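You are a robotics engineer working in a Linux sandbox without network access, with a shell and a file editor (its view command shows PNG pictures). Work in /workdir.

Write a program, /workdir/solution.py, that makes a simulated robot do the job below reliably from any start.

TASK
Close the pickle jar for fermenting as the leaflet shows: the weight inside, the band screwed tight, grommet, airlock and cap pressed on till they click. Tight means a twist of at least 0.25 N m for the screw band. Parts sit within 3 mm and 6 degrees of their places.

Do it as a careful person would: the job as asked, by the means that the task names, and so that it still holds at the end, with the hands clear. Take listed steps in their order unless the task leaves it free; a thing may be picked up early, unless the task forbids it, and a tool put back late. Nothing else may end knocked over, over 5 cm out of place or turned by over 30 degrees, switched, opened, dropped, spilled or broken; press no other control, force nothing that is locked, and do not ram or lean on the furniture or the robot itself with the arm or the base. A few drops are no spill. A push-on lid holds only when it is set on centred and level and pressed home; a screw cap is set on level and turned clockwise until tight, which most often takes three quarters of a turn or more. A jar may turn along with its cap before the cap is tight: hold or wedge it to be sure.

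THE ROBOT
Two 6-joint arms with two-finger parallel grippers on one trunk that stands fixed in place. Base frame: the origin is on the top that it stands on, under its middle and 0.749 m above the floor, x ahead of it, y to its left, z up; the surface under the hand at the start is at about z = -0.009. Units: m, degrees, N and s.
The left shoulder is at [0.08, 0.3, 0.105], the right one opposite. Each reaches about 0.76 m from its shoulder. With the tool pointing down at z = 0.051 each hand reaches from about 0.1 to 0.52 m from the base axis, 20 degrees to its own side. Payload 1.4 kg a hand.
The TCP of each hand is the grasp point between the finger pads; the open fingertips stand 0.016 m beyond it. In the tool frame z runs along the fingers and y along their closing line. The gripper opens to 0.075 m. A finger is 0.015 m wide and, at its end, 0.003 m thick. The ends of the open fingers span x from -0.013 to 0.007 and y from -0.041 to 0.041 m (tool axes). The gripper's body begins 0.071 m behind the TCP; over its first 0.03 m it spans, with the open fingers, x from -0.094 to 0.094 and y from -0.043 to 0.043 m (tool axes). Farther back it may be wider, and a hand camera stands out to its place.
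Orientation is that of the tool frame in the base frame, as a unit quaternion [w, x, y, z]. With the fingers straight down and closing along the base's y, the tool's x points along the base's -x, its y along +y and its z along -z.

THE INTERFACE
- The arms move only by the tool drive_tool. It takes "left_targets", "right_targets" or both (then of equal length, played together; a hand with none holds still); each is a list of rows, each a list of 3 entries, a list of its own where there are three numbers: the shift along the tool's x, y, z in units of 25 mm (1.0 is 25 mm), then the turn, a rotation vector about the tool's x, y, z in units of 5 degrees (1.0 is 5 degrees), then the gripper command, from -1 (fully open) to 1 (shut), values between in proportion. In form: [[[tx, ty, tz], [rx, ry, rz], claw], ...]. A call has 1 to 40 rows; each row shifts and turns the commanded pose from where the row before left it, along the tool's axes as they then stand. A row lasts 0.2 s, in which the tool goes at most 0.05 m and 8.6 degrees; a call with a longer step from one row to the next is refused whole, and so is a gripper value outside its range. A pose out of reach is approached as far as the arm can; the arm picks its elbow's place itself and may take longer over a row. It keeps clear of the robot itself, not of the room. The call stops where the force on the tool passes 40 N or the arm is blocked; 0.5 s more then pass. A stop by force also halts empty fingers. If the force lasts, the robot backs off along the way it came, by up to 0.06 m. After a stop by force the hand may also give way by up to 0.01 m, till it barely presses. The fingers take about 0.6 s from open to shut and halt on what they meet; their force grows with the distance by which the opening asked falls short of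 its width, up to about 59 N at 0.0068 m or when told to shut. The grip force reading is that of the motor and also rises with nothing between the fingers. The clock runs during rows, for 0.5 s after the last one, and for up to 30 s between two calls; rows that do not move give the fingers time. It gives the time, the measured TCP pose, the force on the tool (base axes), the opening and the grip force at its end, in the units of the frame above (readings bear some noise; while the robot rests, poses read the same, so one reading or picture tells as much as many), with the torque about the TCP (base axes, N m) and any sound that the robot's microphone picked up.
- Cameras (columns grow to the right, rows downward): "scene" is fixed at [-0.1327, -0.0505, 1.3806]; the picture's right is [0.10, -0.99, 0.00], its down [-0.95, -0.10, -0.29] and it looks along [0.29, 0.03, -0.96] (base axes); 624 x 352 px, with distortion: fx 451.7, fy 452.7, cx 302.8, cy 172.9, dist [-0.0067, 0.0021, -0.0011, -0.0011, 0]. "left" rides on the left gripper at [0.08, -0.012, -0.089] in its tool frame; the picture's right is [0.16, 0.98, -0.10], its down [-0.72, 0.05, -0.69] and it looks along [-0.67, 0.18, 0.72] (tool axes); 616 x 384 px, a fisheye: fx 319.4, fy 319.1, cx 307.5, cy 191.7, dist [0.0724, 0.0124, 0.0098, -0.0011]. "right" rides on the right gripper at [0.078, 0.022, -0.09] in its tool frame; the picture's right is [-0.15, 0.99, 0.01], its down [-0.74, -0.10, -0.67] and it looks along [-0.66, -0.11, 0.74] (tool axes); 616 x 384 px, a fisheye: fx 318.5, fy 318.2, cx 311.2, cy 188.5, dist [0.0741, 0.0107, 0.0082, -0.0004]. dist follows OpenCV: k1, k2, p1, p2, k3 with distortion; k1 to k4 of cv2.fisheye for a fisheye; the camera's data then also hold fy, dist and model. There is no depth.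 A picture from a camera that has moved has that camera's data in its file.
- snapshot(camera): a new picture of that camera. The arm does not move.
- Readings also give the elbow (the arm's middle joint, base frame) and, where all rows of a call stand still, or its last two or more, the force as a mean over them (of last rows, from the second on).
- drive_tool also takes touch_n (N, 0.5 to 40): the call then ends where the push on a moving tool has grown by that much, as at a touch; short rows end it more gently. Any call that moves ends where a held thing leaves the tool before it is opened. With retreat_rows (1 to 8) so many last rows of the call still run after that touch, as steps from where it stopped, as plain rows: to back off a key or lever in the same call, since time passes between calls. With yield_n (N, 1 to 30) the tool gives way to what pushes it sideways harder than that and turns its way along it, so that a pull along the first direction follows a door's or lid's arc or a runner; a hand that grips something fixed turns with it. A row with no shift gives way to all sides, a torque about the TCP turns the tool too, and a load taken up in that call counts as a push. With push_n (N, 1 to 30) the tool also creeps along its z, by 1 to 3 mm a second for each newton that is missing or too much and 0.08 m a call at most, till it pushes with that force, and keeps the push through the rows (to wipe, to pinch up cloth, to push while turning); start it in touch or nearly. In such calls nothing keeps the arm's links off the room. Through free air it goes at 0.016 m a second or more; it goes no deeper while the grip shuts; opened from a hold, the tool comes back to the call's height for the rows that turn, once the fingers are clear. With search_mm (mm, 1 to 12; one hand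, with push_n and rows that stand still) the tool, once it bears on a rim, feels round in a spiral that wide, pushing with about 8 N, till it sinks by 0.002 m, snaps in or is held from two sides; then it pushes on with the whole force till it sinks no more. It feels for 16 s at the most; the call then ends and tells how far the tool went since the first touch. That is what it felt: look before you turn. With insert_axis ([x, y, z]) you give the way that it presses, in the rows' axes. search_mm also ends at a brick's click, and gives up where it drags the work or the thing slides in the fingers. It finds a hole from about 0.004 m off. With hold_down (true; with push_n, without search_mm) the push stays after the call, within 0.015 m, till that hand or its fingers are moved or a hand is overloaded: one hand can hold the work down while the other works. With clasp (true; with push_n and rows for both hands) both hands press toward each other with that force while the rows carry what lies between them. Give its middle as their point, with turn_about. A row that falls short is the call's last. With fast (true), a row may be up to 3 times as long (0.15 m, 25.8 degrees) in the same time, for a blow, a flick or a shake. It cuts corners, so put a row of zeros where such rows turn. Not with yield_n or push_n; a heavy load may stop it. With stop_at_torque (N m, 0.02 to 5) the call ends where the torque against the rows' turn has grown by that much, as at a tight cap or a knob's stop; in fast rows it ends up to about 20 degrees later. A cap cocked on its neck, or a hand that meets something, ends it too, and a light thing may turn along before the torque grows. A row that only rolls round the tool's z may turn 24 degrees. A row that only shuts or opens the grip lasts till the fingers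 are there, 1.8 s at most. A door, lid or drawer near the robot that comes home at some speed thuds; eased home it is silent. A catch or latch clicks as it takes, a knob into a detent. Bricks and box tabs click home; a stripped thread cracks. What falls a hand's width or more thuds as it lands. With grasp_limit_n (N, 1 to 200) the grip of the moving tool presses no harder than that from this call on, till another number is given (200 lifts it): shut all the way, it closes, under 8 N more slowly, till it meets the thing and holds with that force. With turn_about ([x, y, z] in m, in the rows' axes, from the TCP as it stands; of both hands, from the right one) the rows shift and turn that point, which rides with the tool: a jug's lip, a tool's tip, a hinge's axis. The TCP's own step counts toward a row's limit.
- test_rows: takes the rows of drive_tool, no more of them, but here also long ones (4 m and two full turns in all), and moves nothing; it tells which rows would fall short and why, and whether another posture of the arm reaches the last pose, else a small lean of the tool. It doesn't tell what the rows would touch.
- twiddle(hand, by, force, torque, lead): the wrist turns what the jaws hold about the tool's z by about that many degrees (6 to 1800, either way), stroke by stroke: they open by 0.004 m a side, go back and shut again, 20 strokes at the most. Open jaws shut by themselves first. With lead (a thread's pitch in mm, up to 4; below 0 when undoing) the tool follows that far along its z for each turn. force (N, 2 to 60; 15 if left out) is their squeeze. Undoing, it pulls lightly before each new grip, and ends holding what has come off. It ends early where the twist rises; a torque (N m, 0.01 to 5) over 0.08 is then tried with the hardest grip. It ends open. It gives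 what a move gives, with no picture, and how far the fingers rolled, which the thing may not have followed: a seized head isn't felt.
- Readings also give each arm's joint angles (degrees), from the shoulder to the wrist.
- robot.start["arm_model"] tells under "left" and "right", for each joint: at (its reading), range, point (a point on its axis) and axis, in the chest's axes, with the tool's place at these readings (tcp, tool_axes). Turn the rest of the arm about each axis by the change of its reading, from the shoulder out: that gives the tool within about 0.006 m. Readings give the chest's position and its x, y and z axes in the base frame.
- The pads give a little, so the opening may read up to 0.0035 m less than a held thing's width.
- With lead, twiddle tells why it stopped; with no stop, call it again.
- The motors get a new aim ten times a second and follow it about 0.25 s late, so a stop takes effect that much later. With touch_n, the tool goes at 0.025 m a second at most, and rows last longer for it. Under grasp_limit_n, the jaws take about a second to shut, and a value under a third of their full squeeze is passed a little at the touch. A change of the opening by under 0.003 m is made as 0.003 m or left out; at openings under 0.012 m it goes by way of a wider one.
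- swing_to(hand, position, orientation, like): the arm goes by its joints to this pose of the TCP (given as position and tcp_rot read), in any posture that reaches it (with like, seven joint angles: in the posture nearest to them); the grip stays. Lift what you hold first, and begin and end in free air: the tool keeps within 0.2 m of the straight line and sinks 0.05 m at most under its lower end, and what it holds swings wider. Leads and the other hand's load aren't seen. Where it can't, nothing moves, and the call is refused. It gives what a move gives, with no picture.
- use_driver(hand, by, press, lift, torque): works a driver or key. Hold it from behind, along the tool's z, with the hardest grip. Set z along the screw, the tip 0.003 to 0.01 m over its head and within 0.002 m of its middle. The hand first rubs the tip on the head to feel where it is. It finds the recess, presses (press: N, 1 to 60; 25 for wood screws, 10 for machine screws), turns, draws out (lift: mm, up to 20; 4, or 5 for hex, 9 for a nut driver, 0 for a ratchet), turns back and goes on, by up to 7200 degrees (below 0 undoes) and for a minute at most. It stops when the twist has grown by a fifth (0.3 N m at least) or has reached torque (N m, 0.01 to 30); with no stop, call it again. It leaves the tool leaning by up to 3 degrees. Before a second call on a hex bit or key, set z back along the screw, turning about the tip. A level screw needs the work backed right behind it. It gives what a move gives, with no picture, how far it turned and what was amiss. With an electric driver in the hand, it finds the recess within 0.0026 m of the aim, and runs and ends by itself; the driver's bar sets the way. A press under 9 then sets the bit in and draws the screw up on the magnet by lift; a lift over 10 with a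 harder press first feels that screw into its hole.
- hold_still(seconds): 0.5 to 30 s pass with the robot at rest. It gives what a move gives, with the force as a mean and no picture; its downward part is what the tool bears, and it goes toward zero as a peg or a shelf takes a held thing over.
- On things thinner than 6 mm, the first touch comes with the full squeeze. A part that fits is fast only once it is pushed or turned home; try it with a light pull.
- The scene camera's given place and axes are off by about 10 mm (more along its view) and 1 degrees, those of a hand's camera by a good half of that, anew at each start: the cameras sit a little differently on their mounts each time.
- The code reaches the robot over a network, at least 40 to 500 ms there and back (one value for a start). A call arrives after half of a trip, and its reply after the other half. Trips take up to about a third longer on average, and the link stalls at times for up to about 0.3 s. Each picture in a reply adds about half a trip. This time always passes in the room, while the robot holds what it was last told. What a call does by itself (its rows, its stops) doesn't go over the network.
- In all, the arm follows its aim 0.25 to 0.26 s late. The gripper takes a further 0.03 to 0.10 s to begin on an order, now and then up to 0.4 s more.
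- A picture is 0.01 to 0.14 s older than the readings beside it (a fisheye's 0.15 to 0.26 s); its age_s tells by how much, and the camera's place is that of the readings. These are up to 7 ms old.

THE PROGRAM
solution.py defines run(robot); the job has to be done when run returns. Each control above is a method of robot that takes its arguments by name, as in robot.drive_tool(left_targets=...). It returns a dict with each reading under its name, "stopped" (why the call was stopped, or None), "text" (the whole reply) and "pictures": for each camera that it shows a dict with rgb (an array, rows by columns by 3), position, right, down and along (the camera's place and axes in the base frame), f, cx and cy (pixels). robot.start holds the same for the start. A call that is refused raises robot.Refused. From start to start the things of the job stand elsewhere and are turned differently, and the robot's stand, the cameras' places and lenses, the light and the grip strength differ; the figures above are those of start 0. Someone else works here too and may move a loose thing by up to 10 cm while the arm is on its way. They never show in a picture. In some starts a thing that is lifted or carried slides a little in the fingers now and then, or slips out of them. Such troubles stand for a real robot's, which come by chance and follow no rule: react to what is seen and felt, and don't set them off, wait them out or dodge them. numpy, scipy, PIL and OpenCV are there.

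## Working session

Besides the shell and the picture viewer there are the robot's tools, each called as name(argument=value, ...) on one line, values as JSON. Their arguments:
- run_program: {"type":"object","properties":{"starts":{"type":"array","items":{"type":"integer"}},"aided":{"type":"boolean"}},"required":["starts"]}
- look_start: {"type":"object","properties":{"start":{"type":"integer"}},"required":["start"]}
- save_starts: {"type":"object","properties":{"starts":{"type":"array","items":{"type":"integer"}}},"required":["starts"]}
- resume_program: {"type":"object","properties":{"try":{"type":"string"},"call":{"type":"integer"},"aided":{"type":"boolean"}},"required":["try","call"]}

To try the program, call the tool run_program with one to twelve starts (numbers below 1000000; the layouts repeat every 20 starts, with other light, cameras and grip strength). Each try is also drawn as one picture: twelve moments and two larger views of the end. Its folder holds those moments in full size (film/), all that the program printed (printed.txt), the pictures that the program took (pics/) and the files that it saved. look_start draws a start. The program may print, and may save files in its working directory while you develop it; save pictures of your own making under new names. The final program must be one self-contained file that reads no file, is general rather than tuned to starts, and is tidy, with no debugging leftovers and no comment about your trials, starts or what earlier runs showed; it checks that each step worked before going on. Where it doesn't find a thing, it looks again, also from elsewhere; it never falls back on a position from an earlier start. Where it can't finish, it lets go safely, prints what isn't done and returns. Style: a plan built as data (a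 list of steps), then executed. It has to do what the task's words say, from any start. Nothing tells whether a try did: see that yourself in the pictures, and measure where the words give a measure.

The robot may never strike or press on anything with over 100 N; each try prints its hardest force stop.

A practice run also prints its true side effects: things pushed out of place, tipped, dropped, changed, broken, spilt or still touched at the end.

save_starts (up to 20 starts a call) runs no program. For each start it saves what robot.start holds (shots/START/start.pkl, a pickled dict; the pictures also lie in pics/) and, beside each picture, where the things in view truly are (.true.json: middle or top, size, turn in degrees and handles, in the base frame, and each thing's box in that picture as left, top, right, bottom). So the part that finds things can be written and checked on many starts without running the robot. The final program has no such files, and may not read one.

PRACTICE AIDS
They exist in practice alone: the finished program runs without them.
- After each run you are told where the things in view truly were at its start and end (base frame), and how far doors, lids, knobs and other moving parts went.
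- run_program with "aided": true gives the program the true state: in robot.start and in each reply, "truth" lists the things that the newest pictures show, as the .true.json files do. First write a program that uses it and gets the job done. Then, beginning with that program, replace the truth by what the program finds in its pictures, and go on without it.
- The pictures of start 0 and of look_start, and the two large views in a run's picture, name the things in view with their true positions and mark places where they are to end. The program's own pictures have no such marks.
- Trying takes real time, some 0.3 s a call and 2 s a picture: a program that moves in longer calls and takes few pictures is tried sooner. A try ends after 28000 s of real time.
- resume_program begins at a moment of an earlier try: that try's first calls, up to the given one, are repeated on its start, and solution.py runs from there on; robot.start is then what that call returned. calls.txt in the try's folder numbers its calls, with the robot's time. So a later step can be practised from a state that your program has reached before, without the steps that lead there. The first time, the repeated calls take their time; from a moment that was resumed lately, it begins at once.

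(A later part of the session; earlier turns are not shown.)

```bash
cd /workdir && ls && wc -l src/* && cat build.sh && cat src/s2_vision.py
```

```text
build.sh
dev
pics
runs
shots
solution.py
src
src_016
src_018
src_020
src_022
src_024
src_027
start0
v
   163 src/s1_geom.py
   378 src/s2_vision.py
   201 src/s3_calib.py
   273 src/s4_world.py
   237 src/s5_arm.py
   191 src/s6_cell.py
   294 src/s7_hands.py
   385 src/s8_job.py
  2122 total
#!/bin/sh
cd /workdir; cat src/s[0-9]_*.py > solution.py; [ "$1" = final ] || cat dev/debug.py $1 >> solution.py; python -c "import ast;ast.parse(open('solution.py').read())"; wc -l solution.py

# ---------------------------------------------------------------- pictures

def blurred(image, sigma):
    return cv2.GaussianBlur(np.asarray(image, np.float32), (0, 0), sigma)


def sample(image, pixels, mode=cv2.INTER_LINEAR):
    """Values of an image at fractional pixels, zero outside it."""
    flat = np.asarray(pixels, np.float32).reshape(-1, 2)
    padded = np.vstack([flat, np.zeros((1024 - len(flat) % 1024, 2), np.float32)]).reshape(-1, 1024, 2)
    values = cv2.remap(image, padded, None, mode).reshape((-1,) + image.shape[2:])
    return values[:len(flat)].reshape(np.shape(pixels)[:-1] + image.shape[2:])


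def grain_of(image):
    """Edge direction as a doubled angle, near unit length on edges of any contrast."""
    smooth = blurred(image, 0.55)
    gx = cv2.Sobel(smooth, cv2.CV_32F, 1, 0, scale=1 / 8)
    gy = cv2.Sobel(smooth, cv2.CV_32F, 0, 1, scale=1 / 8)
    energy = dot(gx, gx) + dot(gy, gy)
    level = cv2.dilate(energy, np.ones((3, 3))) + 4 * np.median(energy) + 2
    return np.dstack([dot(gx, gx) - dot(gy, gy), 2 * dot(gx, gy)]) / level[..., None]


class View:
    """A picture with its lens and the best known pose of its camera."""

    def __init__(self, picture, source=None):
        self.image = blurred(picture['rgb'], 0.6)
        self.given = Pose(np.array(picture['position'], float),
                          squared_up(np.array([picture['right'], picture['down'], picture['along']]).T))
        self.source, self.arms = source, []
        self.place()
        self.focus = np.array([picture['f'], picture.get('fy', picture['f'])])
        self.centre = np.array([picture['cx'], picture['cy']])
        self.bend = np.array(picture.get('dist', np.zeros(5)), float)
        self.fisheye = picture.get('model') == 'fisheye'
        self.clear = np.zeros(self.image.shape[:2], np.float32)
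        self.clear[3:-3, 3:-3] = 1
        red, green, blue = levels = np.moveaxis(np.log(blurred(self.image, 0.6) + 8), -1, 0)
        self.tones = np.dstack([red - green, blue - green, levels.max(0)])
        self.warmth = blurred(red - blue, 1.0)
        self.grain = grain_of(self.image)
        self.soft_grain = blurred(self.grain, 1.5)

    def place(self):
        camera = self.source.camera(self.given) if self.source else self.given
        self.eye, self.axes = camera.place, camera.axes

    def project(self, points):
        x, y, z = np.moveaxis((points - self.eye) @ self.axes, -1, 0)
        k = self.bend
        if self.fisheye:
            radius = np.hypot(x, y) + 1e-12
            angle = np.arctan2(radius, z)
            s = np.minimum(angle ** 2, 2.5)
            scale = angle * (1 + s * (k[0] + s * (k[1] + s * (k[2] + s * k[3])))) / radius
            return np.stack([x * scale, y * scale], -1) * self.focus + self.centre
        x, y = np.clip([x, y] / np.maximum(z, MM), -2, 2)
        s = x * x + y * y
        scale = 1 + s * (k[0] + s * (k[1] + s * k[4])) + 2 * k[2] * y + 2 * k[3] * x
        return np.stack([x * scale + k[3] * s, y * scale + k[2] * s], -1) * self.focus + self.centre

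    def pixel_size(self, point):
        return norm(point - self.eye) / self.focus[0]

    def sees(self, points):
        return sample(self.clear, self.project(points))

    def without(self, *bodies):
        """This view with what convex bodies take up of it masked; each body is given by its corners."""
        view = copy(self)
        view.clear = self.clear.copy()
        share = np.linspace(0, 1, 7)[:, None, None, None]
        for corners in bodies:
            points = (corners[:, None] * share + corners * (1 - share)).reshape(-1, 3)
            points = points[unit(points - self.eye) @ self.axes[:, 2] > 0.2]
            if len(points):
                hull = cv2.convexHull(self.project(points).round().astype(np.int32))
                cv2.fillConvexPoly(view.clear, hull, 0)
                cv2.polylines(view.clear, [hull], True, 0, 4)
        return view

    def likeness(self, pixels, colour):
        """How well the picture at these pixels lies within a range of colours, from 0 to 1."""
        tones = sample(self.tones, pixels) - self.source.cast
        low, high = np.array(colour).T
        return np.clip(0.5 + np.minimum(tones - low, high - tones) / [0.05, 0.08, 0.15], 0, 1).prod(-1)

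    def trace(self, points, tangents):
        """Pixels and picture normals of edge points."""
        pixels = self.project(points)
        return pixels, unit(self.project(points + 1e-4 * tangents) - pixels)[..., ::-1] * [-1, 1]

    def agreement(self, pixels, normals, soft=False):
        """How well the picture's edges agree with the given ones, from -1 to 1 for each point."""
        x, y = np.moveaxis(normals, -1, 0)
        grain = sample(self.soft_grain if soft else self.grain, pixels)
        return (grain[..., 0] * (x * x - y * y) + grain[..., 1] * 2 * x * y) * sample(self.clear, pixels)

    def nearest_edges(self, pixels, normals, reach):
        """Offsets along the normals to the likeliest edges within reach pixels, and their weights."""
        steps = np.arange(-reach - 1.5, reach + 1.6, 0.5)
        lines = pixels[:, None] + steps[:, None] * normals[:, None]
        sideways = along([-1.5, 0, 1.5], np.ones(2))[:, None, None] * normals[:, None, ::-1] * [-1, 1]
        profile = sample(self.image, lines + sideways, cv2.INTER_CUBIC).mean(0)
        slope, steps = norm(profile[:, 2:] - profile[:, :-2]), steps[2:-2]
        middle = slope[:, 1:-1]
        peaks = (middle >= slope[:, :-2]) & (middle > slope[:, 2:]) & (sample(self.clear, lines[:, 2:-2]) > 0.9)
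        merit = peaks * middle / (middle + 10) * np.exp(-(steps / reach) ** 2)
        rows, best = np.arange(len(pixels)), merit.argmax(1)
        before, top, after = (slope[rows, best + i] for i in range(3))
        offsets = steps[best] + 0.25 * np.clip((before - after) / np.minimum(before - 2 * top + after, -1e-6), -1, 1)
        return offsets, (merit[rows, best] > 0) * top ** 2 / (top ** 2 + 25)


# ---------------------------------------------------------------- fitting shapes to pictures

@dataclass
class Pose:
    """Where a body is, how sure that is, and how well the pictures bear it out."""
    place: np.ndarray
    axes: np.ndarray
    support: float = 0.0
    doubt: np.ndarray = None

    @property
    def axis(self):
        return self.axes[..., 2]

    def at(self, height):
        return self.place + along(height, self.axis)

    def to_world(self, points):
        return self.place + points @ self.axes.T

    def to_own(self, points):
        return (points - self.place) @ self.axes

    def carrying(self, other):
        return Pose(self.to_world(other.place), self.axes @ other.axes, other.support)

    def seen_from(self, other):
        return Pose(other.to_own(self.place), other.axes.T @ self.axes, self.support)

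    def shifted(self, shift):
        return Pose(self.place + shift, self.axes, self.support)

    def turned(self, rotation, centre):
        return Pose(centre + apply(rotation, self.place - centre), rotation @ self.axes, self.support)

    def __getitem__(self, index):
        """One or several out of an array of poses."""
        return Pose(self.place[index], self.axes[index])


def upright(place):
    return Pose(place, np.eye(3))


class Wire:
    """A rigid set of straight edges."""

    def __init__(self, segments, gap):
        points, tangents = [], []
        for a, b in np.asarray(segments):
            share = np.linspace(0, 1, int(norm(b - a) / gap) + 2)[1:-1, None]
            points.append(a + share * (b - a))
            tangents.append(unit(b - a) + 0 * share)
        self.points, self.tangents = np.vstack(points), np.vstack(tangents)

    def edges(self, view, pose):
        return pose.to_world(self.points), self.tangents @ pose.axes.T


class Turned:
    """A body of revolution. Its sections, rims and walls are made of (radius, height) pairs."""

    def __init__(self, sections, rims, walls):
        self.sections, self.rims, self.walls = sections, rims, walls
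        corners = np.vstack([*sections, rims, *walls])
        self.radius, self.height = corners.max(0)
        self.middle = (corners[:, 1].min() + self.height) / 2
        self.toppling = np.arctan2(corners[corners[:, 1] < corners[:, 1].min() + MM, 0].max(), self.middle)
        self.solid = np.zeros((2000, 450), np.uint8)
        for section in sections:
            cv2.fillPoly(self.solid, [np.round(section * 1e4 + [0, 10]).astype(np.int32)], 1)
        self.solid = cv2.erode(self.solid, np.ones((5, 5), np.uint8))
        outer = corners[cv2.convexHull(np.vstack([corners, corners * [-1, 1]]).astype(np.float32),
                                       returnPoints=False).ravel() % len(corners)]
        self.hull = np.vstack([radius * heading(np.arange(16) * np.pi / 8) + height * UP
                               for radius, height in np.unique(outer, axis=0)])
        inner = np.argwhere(self.solid)
        heights, radii = (inner[np.linspace(0, len(inner) - 1, 60).astype(int)] - [10, 0]).T * 1e-4
        self.core = along(radii, heading(np.arange(60) * 2.4)) + along(heights, UP)

    @classmethod
    def from_millimetres(cls, section, rims, walls):
        return cls([np.array(section) * MM], np.array(rims) * MM, np.reshape(walls, (-1, 2, 2)) * MM)

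    def distance(self, points):
        """Signed distance to the cylinders that enclose the body's pieces."""
        across = np.stack([norm(points[..., :2]), points[..., 2]], -1)
        bounds = [(piece[:, 1].min(), *piece.max(0)) for piece in [*self.sections, *self.walls]]
        return np.min([box_distance(across - [0, (low + high) / 2], [radius, (high - low) / 2])
                       for low, radius, high in bounds], 0)

    def hidden(self, points, eye):
        way = points[:, None] + unit(eye - points)[:, None] * np.arange(0.5, 70, 0.8)[:, None] * MM
        rows = np.clip(way[..., 2] * 1e4 + 10.5, 0, 1999).astype(int)
        columns = np.minimum(np.hypot(way[..., 0], way[..., 1]) * 1e4 + 0.5, 449).astype(int)
        return self.solid[rows, columns].any(1)

    def edges(self, view, pose):
        """Points and tangents, a few pixels apart, on the rims and outlines that the view can see."""
        eye = pose.to_own(view.eye)
        step = 3 * min(view.pixel_size(pose.at(np.array([0, self.height]))))
        points, tangents = [], []
        for radius, height in self.rims:
            angles = np.linspace(0, 2 * np.pi, int(np.clip(2 * np.pi * radius / step, 8, 150)), endpoint=False)
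            points.append(radius * heading(angles) + height * UP)
            tangents.append(heading(angles + np.pi / 2))
        for (r0, z0), (r1, z1) in self.walls:
            grazing = (r0 + (r1 - r0) * (eye[2] - z0) / (z1 - z0)) / (norm(eye * FLAT) + 1e-9)
            count = max(1, int(np.hypot(r1 - r0, z1 - z0) / step))
            share = (np.arange(count) + 0.5)[:, None] / count
            for side in (1, -1) if abs(grazing) < 1 else ():
                out = heading(bearing(eye) + side * np.arccos(grazing))
                run = (r1 - r0) * out + (z1 - z0) * UP
                points.append(r0 * out + z0 * UP + share * run)
                tangents.append(unit(run) + 0 * share)
        points, tangents = np.vstack(points), np.vstack(tangents)
        shown = ~self.hidden(points, eye)
        return pose.to_world(points[shown]), tangents[shown] @ pose.axes.T


def tally(view, shape, pose):
    """For each edge point of a shape: how well a view shows it, how well it could, its weight and its direction.

    Points that fall on the same pixels share one weight.
    """
    pixels, normals = view.trace(*shape.edges(view, pose))
    weights = 1 / np.maximum(0, 1 - cdist(pixels, pixels) / 3).sum(1)
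    return (weights * view.agreement(pixels, normals), weights * sample(view.clear, pixels), weights,
            np.exp(2j * bearing(normals)))


def support(views, shape, pose):
    """The share of a shape's unhidden edges that the pictures show, less what one direction alone adds."""
    found, shown, weights, directions = zip(*(tally(view, shape, pose) for view in views))
    total = 1 + sum(max(s.sum(), 0.3 * w.sum()) for s, w in zip(shown, weights))
    share = sum(map(np.sum, found)) / total
    return share - sum(abs((f - share * s) @ d) for f, s, d in zip(found, shown, directions)) / total


def extent(views, shape, pose):
    """How many of a shape's edge points the pictures could show."""
    return sum(tally(view, shape, pose)[1].sum() for view in views)


def evidence(views, shape, pose):
    """How many of the pictures' edge points a shape explains, less a share of those that it expects."""
    return sum(tally(view, shape, pose)[0].sum() for view in views) - 0.35 * extent(views, shape, pose)


def hollowness(views, shape, pose):
    """How much darker than its edge the middle of a shape's foot is; views count by how squarely they face it."""
    circles = pose.to_world(along([[0.4], [0.85]], shape.radius * heading(np.arange(24) * np.pi / 12)))
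    return sum((np.diff(sample(view.tones, view.project(circles))[..., 2].mean(1))[0] - 0.05)
               * min(0, unit(pose.to_own(view.eye))[2]) ** 2 for view in views if view.sees(circles).min() > 0.9)


def fit(views, shape, guess, shift=0.01, tilt=4 * DEG, reaches=(4, 3, 2, 2, 2), pivot=0.0):
    """Pulls a shape onto the edges in the pictures.

    It may stray from the guess by about shift and tilt (one number, or one for each of its own
    axes), turning about the point at height pivot on its axis.
    """
    own = np.kron(np.eye(2), guess.axes)
    prior = own @ np.diag(np.r_[np.ones(3) * shift, np.ones(3) * tilt] ** -2.0) @ own.T
    pose = guess
    for reach in reaches:
        centre = pose.at(pivot)
        stiffness = prior.copy()
        pull = prior @ np.r_[guess.at(pivot) - centre, turn_vector(guess.axes @ pose.axes.T)]
        for view in views:
            points, tangents = shape.edges(view, pose)
            pixels, normals = view.trace(points, tangents)
            offsets, weights = view.nearest_edges(pixels, normals, reach)
            weights = weights / (1 + (offsets / (0.3 * reach)) ** 2)
            slide = dot(view.project(points + 1e-5 * np.eye(3)[:, None]) - pixels, normals).T / 1e-5
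            rates = np.hstack([slide, np.cross(points - centre, slide)])
            stiffness += rates.T @ (rates * weights[:, None])
            pull += rates.T @ (weights * offsets)
        step = np.linalg.solve(stiffness, pull)
        axes = turn(step[3:]) @ pose.axes
        pose = Pose(centre + step[:3] - pivot * axes[:, 2], axes)
    return Pose(pose.place, pose.axes, support(views, shape, pose), np.linalg.inv(stiffness))


def best_shifts(views, shape, pose, shifts, count=3):
    """The few distinct shifts of a pose at which its edges agree best with the pictures."""
    scores, total, marks = np.zeros(len(shifts)), 1, []
    for view in views:
        points, tangents = (values[::2 + len(values) // 300] for values in shape.edges(view, pose))
        normals = view.trace(points, tangents)[1]
        scores += view.agreement(view.project(points + shifts[:, None]), normals, soft=True).sum(1)
        total += len(points)
        marks.append(view.project(pose.place + shifts))
    marks, found = np.hstack(marks), []
    while len(found) < count and scores.max() > -np.inf:
        best = scores.argmax()
        found.append(Pose(pose.place + shifts[best], pose.axes, scores[best] / total))
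        scores[norm(marks - marks[best]) < 4] = -np.inf
    return found


def best_of(poses):
    return max(poses, key=lambda pose: pose.support)


def scatter(direction, lengthwise, across=0.0):
    """The covariance of an error that has one size along a direction and another across it."""
    return across ** 2 * np.eye(3) + (lengthwise ** 2 - across ** 2) * np.outer(direction, direction)


def depth_doubt(view, shape, point):
    """The covariance of a place that is judged by how large a shape looks in one view."""
    return scatter(unit(point - view.eye), 0.25 * MM * norm(point - view.eye) / shape.radius) + scatter(UP, MM, 0.1 * MM)


def sight(view, shape, guesses, reach, tilt, pivot):
    """The best fit of a shape in one view, within reach of the guesses, of which the first is the likeliest."""
    centre = guesses[0].at(pivot)
    ray, step = centre - view.eye, max(1.5 * view.pixel_size(centre), reach / 15)
    steps, depths = spread(reach, step), spread(reach, step * norm(ray) / shape.radius)
    shifts = grid(steps, steps, depths) @ frame(unit(ray)).T
    starts = [start for guess in guesses for start in best_shifts([view], shape, guess, shifts, 2)]
    first, *others = (fit([view], shape, start, 3 * MM, tilt, (3, 2, 2, 2), pivot)
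                      for start in guesses[:1] + sorted(starts, key=lambda pose: -pose.support)[:3])
    seen = max([first] + others, key=lambda pose: pose.support * (1 if pose is first else 0.9)
               - min(0.06, angle_between(pose.axis, guesses[0].axis)))
    seen.doubt[:3, :3] += depth_doubt(view, shape, centre)
    return seen


def blend(estimates):
    """The likeliest vector, given (vector, covariance) pairs."""
    weights = [np.linalg.inv(covariance) for _, covariance in estimates]
    return np.linalg.solve(sum(weights), sum(weight @ vector for weight, (vector, _) in zip(weights, estimates)))


# A finger in the tool's axes, in millimetres, with y counted outward from its pad.
FINGER_OUTLINE = np.array([(-49.0, 2.17, -32.0), (-7.36, -0.09, 15.26), (5.84, 0.59, 17.3),
                           (5.4, 3.17, 14.9), (5.62, 7.64, -11.28), (5.73, 22.98, -48.3)]) * MM
FINGER_SECTIONS = np.array([[(x, y, z) for x in (front, back) for y in (0, thick)] for z, front, back, thick in (
    (16, -7.5, 6, 3), (-11, -31, 7, 7.7), (-49, -64, 9, 24), (-66, -70, 13, 28))]) * MM


def on_finger(points, side, opening):
    return points * [1, side, 1] + side * opening / 2 * LEFT


def camera_mount(view, tool, opening):
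    """Where a hand's camera truly sits in the tool's axes, from the outline of the fingers in a view."""
    outlines = [on_finger(FINGER_OUTLINE, side, opening)[::-side] for side in (1, -1)]
    fingers = Wire([pair for line in outlines for pair in zip(line, line[1:])], 3 * MM)
    points, tangents = fingers.edges(view, tool)
    normals = view.trace(points, tangents)[1]
    shade = np.log(blurred(view.image.max(2), 1.2) + 10)
    shifts = grid(spread(13, 0.8), spread(13, 0.8), spread(20, 2.5)) @ view.axes.T * MM
    pixels = view.project(points + shifts[:, None])
    contrast = np.tanh(3 * (sample(shade, pixels + 2.5 * normals) - sample(shade, pixels - 2.5 * normals)))
    scores = (contrast + view.agreement(pixels, normals, soft=True)).mean(1)
    seen = fit([view], fingers, Pose(tool.place + shifts[scores.argmax()], tool.axes), 4 * MM, 0.6 * DEG)
    return Pose(view.eye, view.axes, seen.support).seen_from(seen)
```

```bash
cd /workdir && cat src/s4_world.py
```

```text
# ---------------------------------------------------------------- the things of the job

# In the tool's axes: the middle of the fingers' ends, and their lowest corner when the hand is pitched.
PINCH, FINGERTIP = np.array([(0, 0, 11), (6, 0, 17)]) * MM
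PINCH_HEIGHT = 7.5 * MM


@dataclass(frozen=True)
class Grip:
    """How a part is held. tip is the fingertips' height over its foot, offset their distance from its axis."""
    tip: float
    width: float
    opening: float
    force: float
    offset: float = 0.0

    @property
    def height(self):
        return self.tip + PINCH_HEIGHT

    @property
    def play(self):
        """How far the part is likely to tilt across and about the fingers' closing line, and about its axis."""
        return np.array([3 if self.offset else 0.4, 0.7, 0.1]) * DEG


@dataclass(eq=False)
class Part:
    """A part: colour is its range of redness, blueness and lightness; it can lie at the inclinations rests."""
    name: str
    shape: Turned
    colour: list
    rests: tuple
    grip: Grip
    seat: float = 0.0
    proof: float = 0.3

    def likeness(self, views, pose):
        """The share of the part that shows its colour in the views, if it is at a pose."""
        core = [view.project(pose.to_world(self.shape.core)) for view in views]
        shown = np.array([sample(view.clear, pixels) for view, pixels in zip(views, core)])
        alike = np.array([view.likeness(pixels, self.colour) for view, pixels in zip(views, core)])
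        return (shown * alike).sum() / (shown.sum() + 1)


JAR = Part('jar', Turned.from_millimetres(
    [(0, 0), (39, 0), (39, 82), (22, 100), (0, 100)], [(22.5, 100), (42.2, 82), (42, 1.5)],
    [(27.2, 108, 27.2, 124), (42, 8, 42.3, 82), (39, 82, 22.5, 100), (42.2, 82, 26, 106), (39.1, 8, 39.1, 82)]),
    [(-0.15, 0.12), (-0.9, -0.24), (-0.9, 0.4)], (0,), Grip(0.106, 0.054, 0.075, 200), proof=0.13)
WEIGHT = Part('glass weight', Turned.from_millimetres(
    [(0, 0), (21.3, 0), (21.3, 10), (7, 10), (7, 23), (0, 23)], [(21.3, 10), (21.1, 0.4), (6.9, 23.2), (7, 10.5)],
    [(21.4, 0, 21.4, 10), (7, 10, 7, 23)]),
    [(-0.32, -0.09), (-0.2, 0.06), (-0.6, 0.4)], (0, 138), Grip(0.013, 0.014, 0.034, 30), seat=0.098, proof=0.14)
RING = Part('sealing ring', Turned.from_millimetres(
    [(20.1, 0), (23, 0), (23, 5), (27.1, 5), (27.1, 8), (20.1, 8)],
    [(27.1, 8), (20.1, 8), (27.1, 5), (20.1, 0), (23, 0)], [(27.1, 5, 27.1, 8)]),
    [(0.25, 1.5), (-1.1, 0.5), (-0.7, 0.7)], (0, 180), Grip(0.0035, 0.007, 0.024, 20, 0.0236), seat=0.119)
LID = Part('vented lid', Turned.from_millimetres(
    [(6.9, 6), (16.5, 6), (16.5, 0), (19.2, 0), (19.2, 6), (27.1, 6), (27.1, 9), (6.9, 9)],
    [(27.1, 9), (6.9, 9), (27.1, 6), (6.9, 6), (19.2, 0), (16.5, 0)], [(27.1, 6, 27.1, 9)]),
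    [(-0.18, 0.08), (-0.08, 0.28), (-0.15, 1.2)], (0, 180), Grip(0.005, 0.054, 0.074, 25), seat=0.121)
BAND = Part('screw band', Turned.from_millimetres(
    [(28, 0), (30.7, 0), (30.4, 20), (22.1, 20), (22.1, 17.5), (28, 17.5)],
    [(30.3, 20), (22.1, 20), (22.1, 17.5), (30.7, 0), (28, 0)], [(30.8, 0, 30.8, 20)]),
    [(0.03, 0.55), (-2.8, -0.3), (-0.9, 0.7)], (0, 90, 180), Grip(0.007, 0.061, 0.075, 200), seat=0.112)
GROMMET = Part('grommet', Turned.from_millimetres(
    [(4.5, 0), (6.1, 0), (6.1, 6), (10.6, 6), (10.6, 14), (4.5, 14)],
    [(10.6, 14), (10.6, 6.3), (6.1, 0), (4.5, 14), (4.5, 0)], [(10.6, 6, 10.6, 14), (6.1, 0, 6.1, 6)]),
    [(-0.2, 0.2), (-0.25, 0.3), (-3.0, -0.6)], (0, 52, 90, 180), Grip(0.0085, 0.022, 0.042, 12), seat=0.124, proof=0.22)
AIRLOCK = Part('airlock', Turned.from_millimetres(
    [(0, 13.5), (15, 13.5), (15, 58), (0, 58)], [(16, 59), (13, 58.6), (16, 13.3), (4.2, 0)],
    [(16, 13, 16, 59), (4.2, 0, 4.2, 13)]),
    [(-0.11, 0.05), (-0.06, 0.2), (-0.55, 0.3)], (0, 90, 180), Grip(0.028, 0.032, 0.054, 40), seat=0.125, proof=0.14)
FLOAT = Part('airlock float', Turned.from_millimetres(
    [(0, 27), (7.5, 27), (7.5, 0), (10.4, 0), (10.4, 30), (0, 30)], [(10.4, 30), (10.3, 0), (7.5, 0)],
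    [(10.3, 0, 10.4, 30)]),
    [(-2.2, -0.12), (0.18, 1.4), (-1.5, 0.6)], (0, 90, 180), Grip(0.022, 0.021, 0.042, 15), seat=0.149, proof=0.2)
CAP = Part('airlock cap', Turned.from_millimetres(
    [(0, 9), (16.5, 9), (16.5, 0), (19.3, 0), (19.3, 12), (0, 12)], [(19.3, 12), (19.1, 0), (16.5, 0), (16.5, 9)],
    [(19.2, 0, 19.3, 12)]),
    [(0.3, 3.0), (-1.8, 1.6), (-0.9, 0.7)], (0, 90, 180), Grip(0.004, 0.039, 0.060, 30), seat=0.175)
PARTS = [JAR, BAND, LID, RING, CAP, FLOAT, WEIGHT, GROMMET, AIRLOCK]

SOCKET, SOCKET_SIZE = np.array([0.12, 0.05, 0.0]), np.array([0.016, 0.016, 0.017])
LEAFLET_FACE = np.array([(-0.21, 0, 0.004), (0.21, 0, 0.004), (0.21, 0.149, 0.267), (-0.21, 0.149, 0.267)])
LEAFLET_BOX, LEAFLET_NORMAL = np.array([0.21, 0.097, 0.267]), np.array([0, -0.866, 0.5])
# The robot's fixed pieces as boxes (middle, half size): the plate under each arm, and the camera's mast.
FOOT_PLATE = np.array([0.04, 0.104, 0.021])
MAST = np.array([[(0, 0, 0), (0.056, 0.033, 0.045)], [(0, 0, 0), (0.033, 0.056, 0.045)],
                 [(0, 0, 0), (0.042, 0.038, 0.1)], [(-0.013, 0, 0.12), (0.026, 0.018, 0.02)],
                 [(-0.031, 0, 0.17), (0.03, 0.018, 0.03)], [(-0.097, 0, 0.35), (0.074, 0.018, 0.15)]])


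def stack(parts):
    """One body made of parts in their places on the jar."""
    return Turned([section + [0, part.seat] for part in parts for section in part.shape.sections],
                  np.vstack([part.shape.rims + [0, part.seat] for part in parts]),
                  np.vstack([part.shape.walls + [0, part.seat] for part in parts]))


def spot_leaflet(views, board):
    """The pose of the leaflet, which stands on the table behind the board."""
    face = Wire(list(zip(LEAFLET_FACE, np.roll(LEAFLET_FACE, 1, 0))), 0.02)
    places = board.to_world(grid(spread(0.45, 0.008), np.arange(0.12, 0.35, 0.008), [0])) * FLAT
    views = [copy(view) for view in views]
    for view in views:
        width = 0.006 / view.pixel_size(view.eye * FLAT)
        view.soft_grain = blurred(view.grain, width) - blurred(view.grain, 3 * width)
    found = [pose for axes in about(UP, spread(14, 2) * DEG) @ board.axes
             for pose in best_shifts(views, face, Pose((board.place - BOARD_SIZE) * UP, axes), places, 2)]
    return best_of(fit(views, face, pose, [0.02, 0.02, MM], [1e-3, 1e-3, 3 * DEG], (8, 5, 3, 2))
                   for pose in sorted(found, key=lambda pose: -pose.support)[:8])


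class World:
    """What is known of the table: board, leaflet, where the parts are and which of them are on the jar."""

    def __init__(self, views, arms):
        self.board = calibrate(views, spot_board(views))
        self.fixtures = [(arm.model.stand.to_world(arm.model.linkage.base), FOOT_PLATE) for arm in arms] + list(MAST)
        for view in views:
            anchor(view, self.board)
        balance_colours(views, self.board)
        self.table = self.board.place[2] - BOARD_SIZE[2]
        self.leaflet = spot_leaflet(views, self.board)
        self.poses, self.fitted = {}, []

    def note(self, part, pose, strictness=1.0):
        """Keeps a pose of a part if the pictures bear it out, and tells whether they do."""
        if pose.support > strictness * part.proof:
            self.poses[part] = pose
        return self.poses.get(part) is pose

    def beyond_board(self, points):
        return box_distance(self.board.to_own(points)[..., :2], BOARD_SIZE[:2] / 2)

    def ground(self, points):
        return self.table + BOARD_SIZE[2] * (self.beyond_board(points) < 0)

    def shape(self, part):
        """The shape of a part; the jar's includes what has been fitted to it."""
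        return stack([JAR] + self.fitted) if part is JAR else part.shape

    def seat_shape(self, *added):
        """What shows best where the next part has to go: the parts that close the jar, or else the jar."""
        parts = self.fitted + list(added)
        if len(parts) > 1:
            return stack(parts[1:])
        return Turned(stack([JAR] + parts).sections, JAR.shape.rims, JAR.shape.walls)

    def seat_proof(self):
        return 0.25 if RING in self.fitted else JAR.proof

    def on_jar(self, point):
        if JAR not in self.poses:
            return False
        offset = point - self.poses[JAR].place
        return norm(offset * FLAT) < 0.035 and offset[2] > 0.08

    def room(self, points, radii, ignore=(), low=False):
        """The least gap between sets of spheres and the things on the table. Those that are low may skim the ground."""
        on_board, on_leaflet = self.board.to_own(points), self.leaflet.to_own(points)
        heights = np.array([on_board[..., 2], points[..., 2] - self.table]) - radii
        over_board, over_table = np.where(low, 3 * (heights + 2 * MM), heights)
        ground = np.minimum(over_table, np.maximum(over_board, self.beyond_board(points) - radii - 2 * MM))
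        leaflet = np.maximum(box_distance(on_leaflet - LEAFLET_BOX * LEFT, LEAFLET_BOX), on_leaflet @ LEAFLET_NORMAL)
        neighbours = np.maximum(WORK_AREA[1, 1] - abs(points[..., 1]), points[..., 2] - LEAFLET_BOX[2])
        wall = 2 * LEAFLET_BOX[1] - on_leaflet[..., 1]
        gaps = [leaflet - 8 * MM, neighbours, wall - 0.015, box_distance(on_board - SOCKET, SOCKET_SIZE)]
        gaps += [box_distance(points - middle, half) for middle, half in self.fixtures]
        gaps += [self.shape(part).distance(pose.to_own(points)) for part, pose in self.poses.items()
                 if part not in ignore]
        return np.minimum(np.min(gaps, 0) - radii, ground).min(-1)

    def standing(self, point):
        """The pose of what stands upright on the ground under a point."""
        return upright(point * FLAT + self.ground(point) * UP)

    def resting(self, shape, spot, axis):
        """The pose of a shape that is lowered on to the ground with its middle over a spot."""
        pose = Pose(spot - shape.middle * axis, frame(axis))
        hull = pose.to_world(shape.hull)
        hull = np.vstack([hull, (hull + np.roll(hull, 4, 0)) / 2, (hull + np.roll(hull, 6, 0)) / 2])
        return Pose(pose.place + (self.ground(hull) - hull[:, 2]).max() * UP, pose.axes)

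    def ways_to_rest(self, part, spot):
        """Poses in which a part could lie with its middle near a spot, the upright one first."""
        if part is AIRLOCK and norm(self.board.to_own(spot)[:2] - SOCKET[:2]) < 0.015:
            return [upright(self.board.to_world(SOCKET) + 4 * MM * UP)]
        if part is not JAR and self.on_jar(spot):
            return [Pose(spot - part.shape.middle * axis, frame(axis)) for axis in inclined((0, 8, 17, 30), 30)]
        axes = inclined(part.rests, 15)
        if abs(self.beyond_board(spot)) < part.shape.radius + 5 * MM:
            out = unit(self.beyond_board(spot + MM * np.eye(3)) - self.beyond_board(spot))
            tipped = about(np.cross(UP, out), np.arange(0, 60, 8) * DEG)
            axes = np.vstack([axes] + [tipped @ axis for axis in axes if abs(axis[2]) > 0.99])
        return [self.standing(spot)] + [self.resting(part.shape, spot, axis) for axis in axes[1:]]

    def likely_spots(self, views, part):
        """Places where a part was, and where the views show a patch of its colour and size, or its top rim."""
        chart, shape = Chart(2 * MM), part.shape
        offsets = chart.offsets(shape.radius + 0.014)
        reach, (rim_radius, rim_height) = norm(offsets), shape.rims[0]
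        inside = (reach < shape.radius) & (reach > shape.sections[0][:, 0].min() - 3 * MM)
        outside = (reach > shape.radius + 4 * MM) & (reach < shape.radius + 0.014)
        rim, doubled = abs(reach - rim_radius) < 2 * MM, np.pi - 2 * bearing(offsets)
        ground = chart.points + along(blurred(self.ground(chart.points), 3), UP)
        body_height = rim_height if part in (JAR, AIRLOCK) else min(rim_height, 0.015)
        colour = grain = weight = 0
        for view in views:
            pixels = view.project(ground + rim_height * UP)
            shown = sample(view.clear, pixels) * np.minimum(1, MM / view.pixel_size(ground + rim_height * UP))
            colour += shown * view.likeness(view.project(ground + body_height * UP), part.colour)
            grain += along(shown, grain_of(sample(view.image, pixels)))
            weight += shown
        colour, grain = colour / (weight + 0.3), along(1 / (weight + 0.3), grain)
        patch = filtered(colour, inside / inside.sum())
        circle = sum(filtered(grain[..., i], rim * wave(doubled)) for i, wave in enumerate((np.cos, np.sin)))
        spots = [self.board.to_world(SOCKET) * FLAT] if part is AIRLOCK else []
        spots += [self.poses[part].at(shape.middle) * FLAT] if part in self.poses else []
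        for scores in (circle * patch, patch - filtered(colour, outside / outside.sum()), circle):
            spots += [spot for spot, _ in chart.peaks(scores, 2, 2 * shape.radius)
                      if all(norm(spot - other) > 6 * MM for other in spots)]
        return spots

    def match(self, views, part, guesses, reach, benefit=0.0):
        """The best fit of a part near any of the guesses, of which the first is the likeliest.

        Its support counts both edges and colour; benefit is the share of it that a wrong colour leaves.
        """
        shape, middle = self.shape(part), guesses[0].at(part.shape.middle)
        views = [view for view in views if view.sees(guesses[0].to_world(shape.core)).mean() > 0.4]
        views = sorted(views, key=lambda view: view.pixel_size(middle))[:5]
        if not views:
            return Pose(guesses[0].place, guesses[0].axes)
        steps = spread(reach, max(reach / 9, 2 * views[0].pixel_size(middle)))
        shifts = grid(steps, steps, [-3 * MM, 0, 3 * MM])
        first, *others = (best_shifts(views, shape, guess, shifts, 1)[0] for guess in guesses)
        wide = round(np.clip(2 * MM / views[0].pixel_size(middle), 3, 5))
        found = [fit(views, shape, first, [2 * MM, 2 * MM, MM], 3 * DEG, (3, 2, 2), shape.middle)]
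        found += [fit(views, shape, start, 3 * MM, 7 * DEG, (wide, wide - 1, 2, 2, 2), shape.middle)
                  for start in sorted(others, key=lambda pose: -pose.support)[:6]]
        for pose in found:
            pose.support *= min(1, benefit + 1.5 * part.likeness(views, pose))
            pose.support *= 1 if pose is found[0] else 0.8 + 0.12 * pose.axis[2]
        return max(found, key=lambda pose: pose.support * extent(views, shape, pose) ** 0.5)

    def right_way_round(self, views, part, pose, expected):
        """A pose or its end-for-end twin, whichever explains the views better; in doubt, that with the expected axis."""
        if part in (JAR, WEIGHT) or self.on_jar(pose.place) or part is AIRLOCK and pose.axis[2] > 0.7:
            return pose
        shape = part.shape
        twin = pose.turned(about(pose.axes[:, 0], np.pi), pose.at(shape.walls[0, :, 1].mean()))
        twin = fit(views, shape, twin, 3 * MM, 3 * DEG, (3, 2, 2), shape.middle)
        twin.support = pose.support

        def merit(each):
            shade = hollowness(views, shape, each) if part is FLOAT else 0
            return evidence(views, shape, each) + 60 * shade + each.axis @ expected

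        return max(pose, twin, key=merit)

    def search(self, views, part):
        """The best match of a part anywhere on the table that other things do not hide."""
        others = [pose.to_world(self.shape(other).hull) for other, pose in self.poses.items() if other is not part]
        views = [view.without(*others) for view in views]
        fixed = [self.leaflet.to_world(LEAFLET_FACE)] + [middle + half * CUBE for middle, half in self.fixtures]
        open_views = [view.without(*fixed, *view.arms) for view in views]
        pose = best_of(self.match(views, part, self.ways_to_rest(part, spot), 0.012)
                       for spot in self.likely_spots(open_views, part))
        pose = best_of([pose, self.match(views, part, self.ways_to_rest(part, pose.at(part.shape.middle) * FLAT), 6 * MM)])
        return self.right_way_round(views, part, pose, 3 * UP)
```

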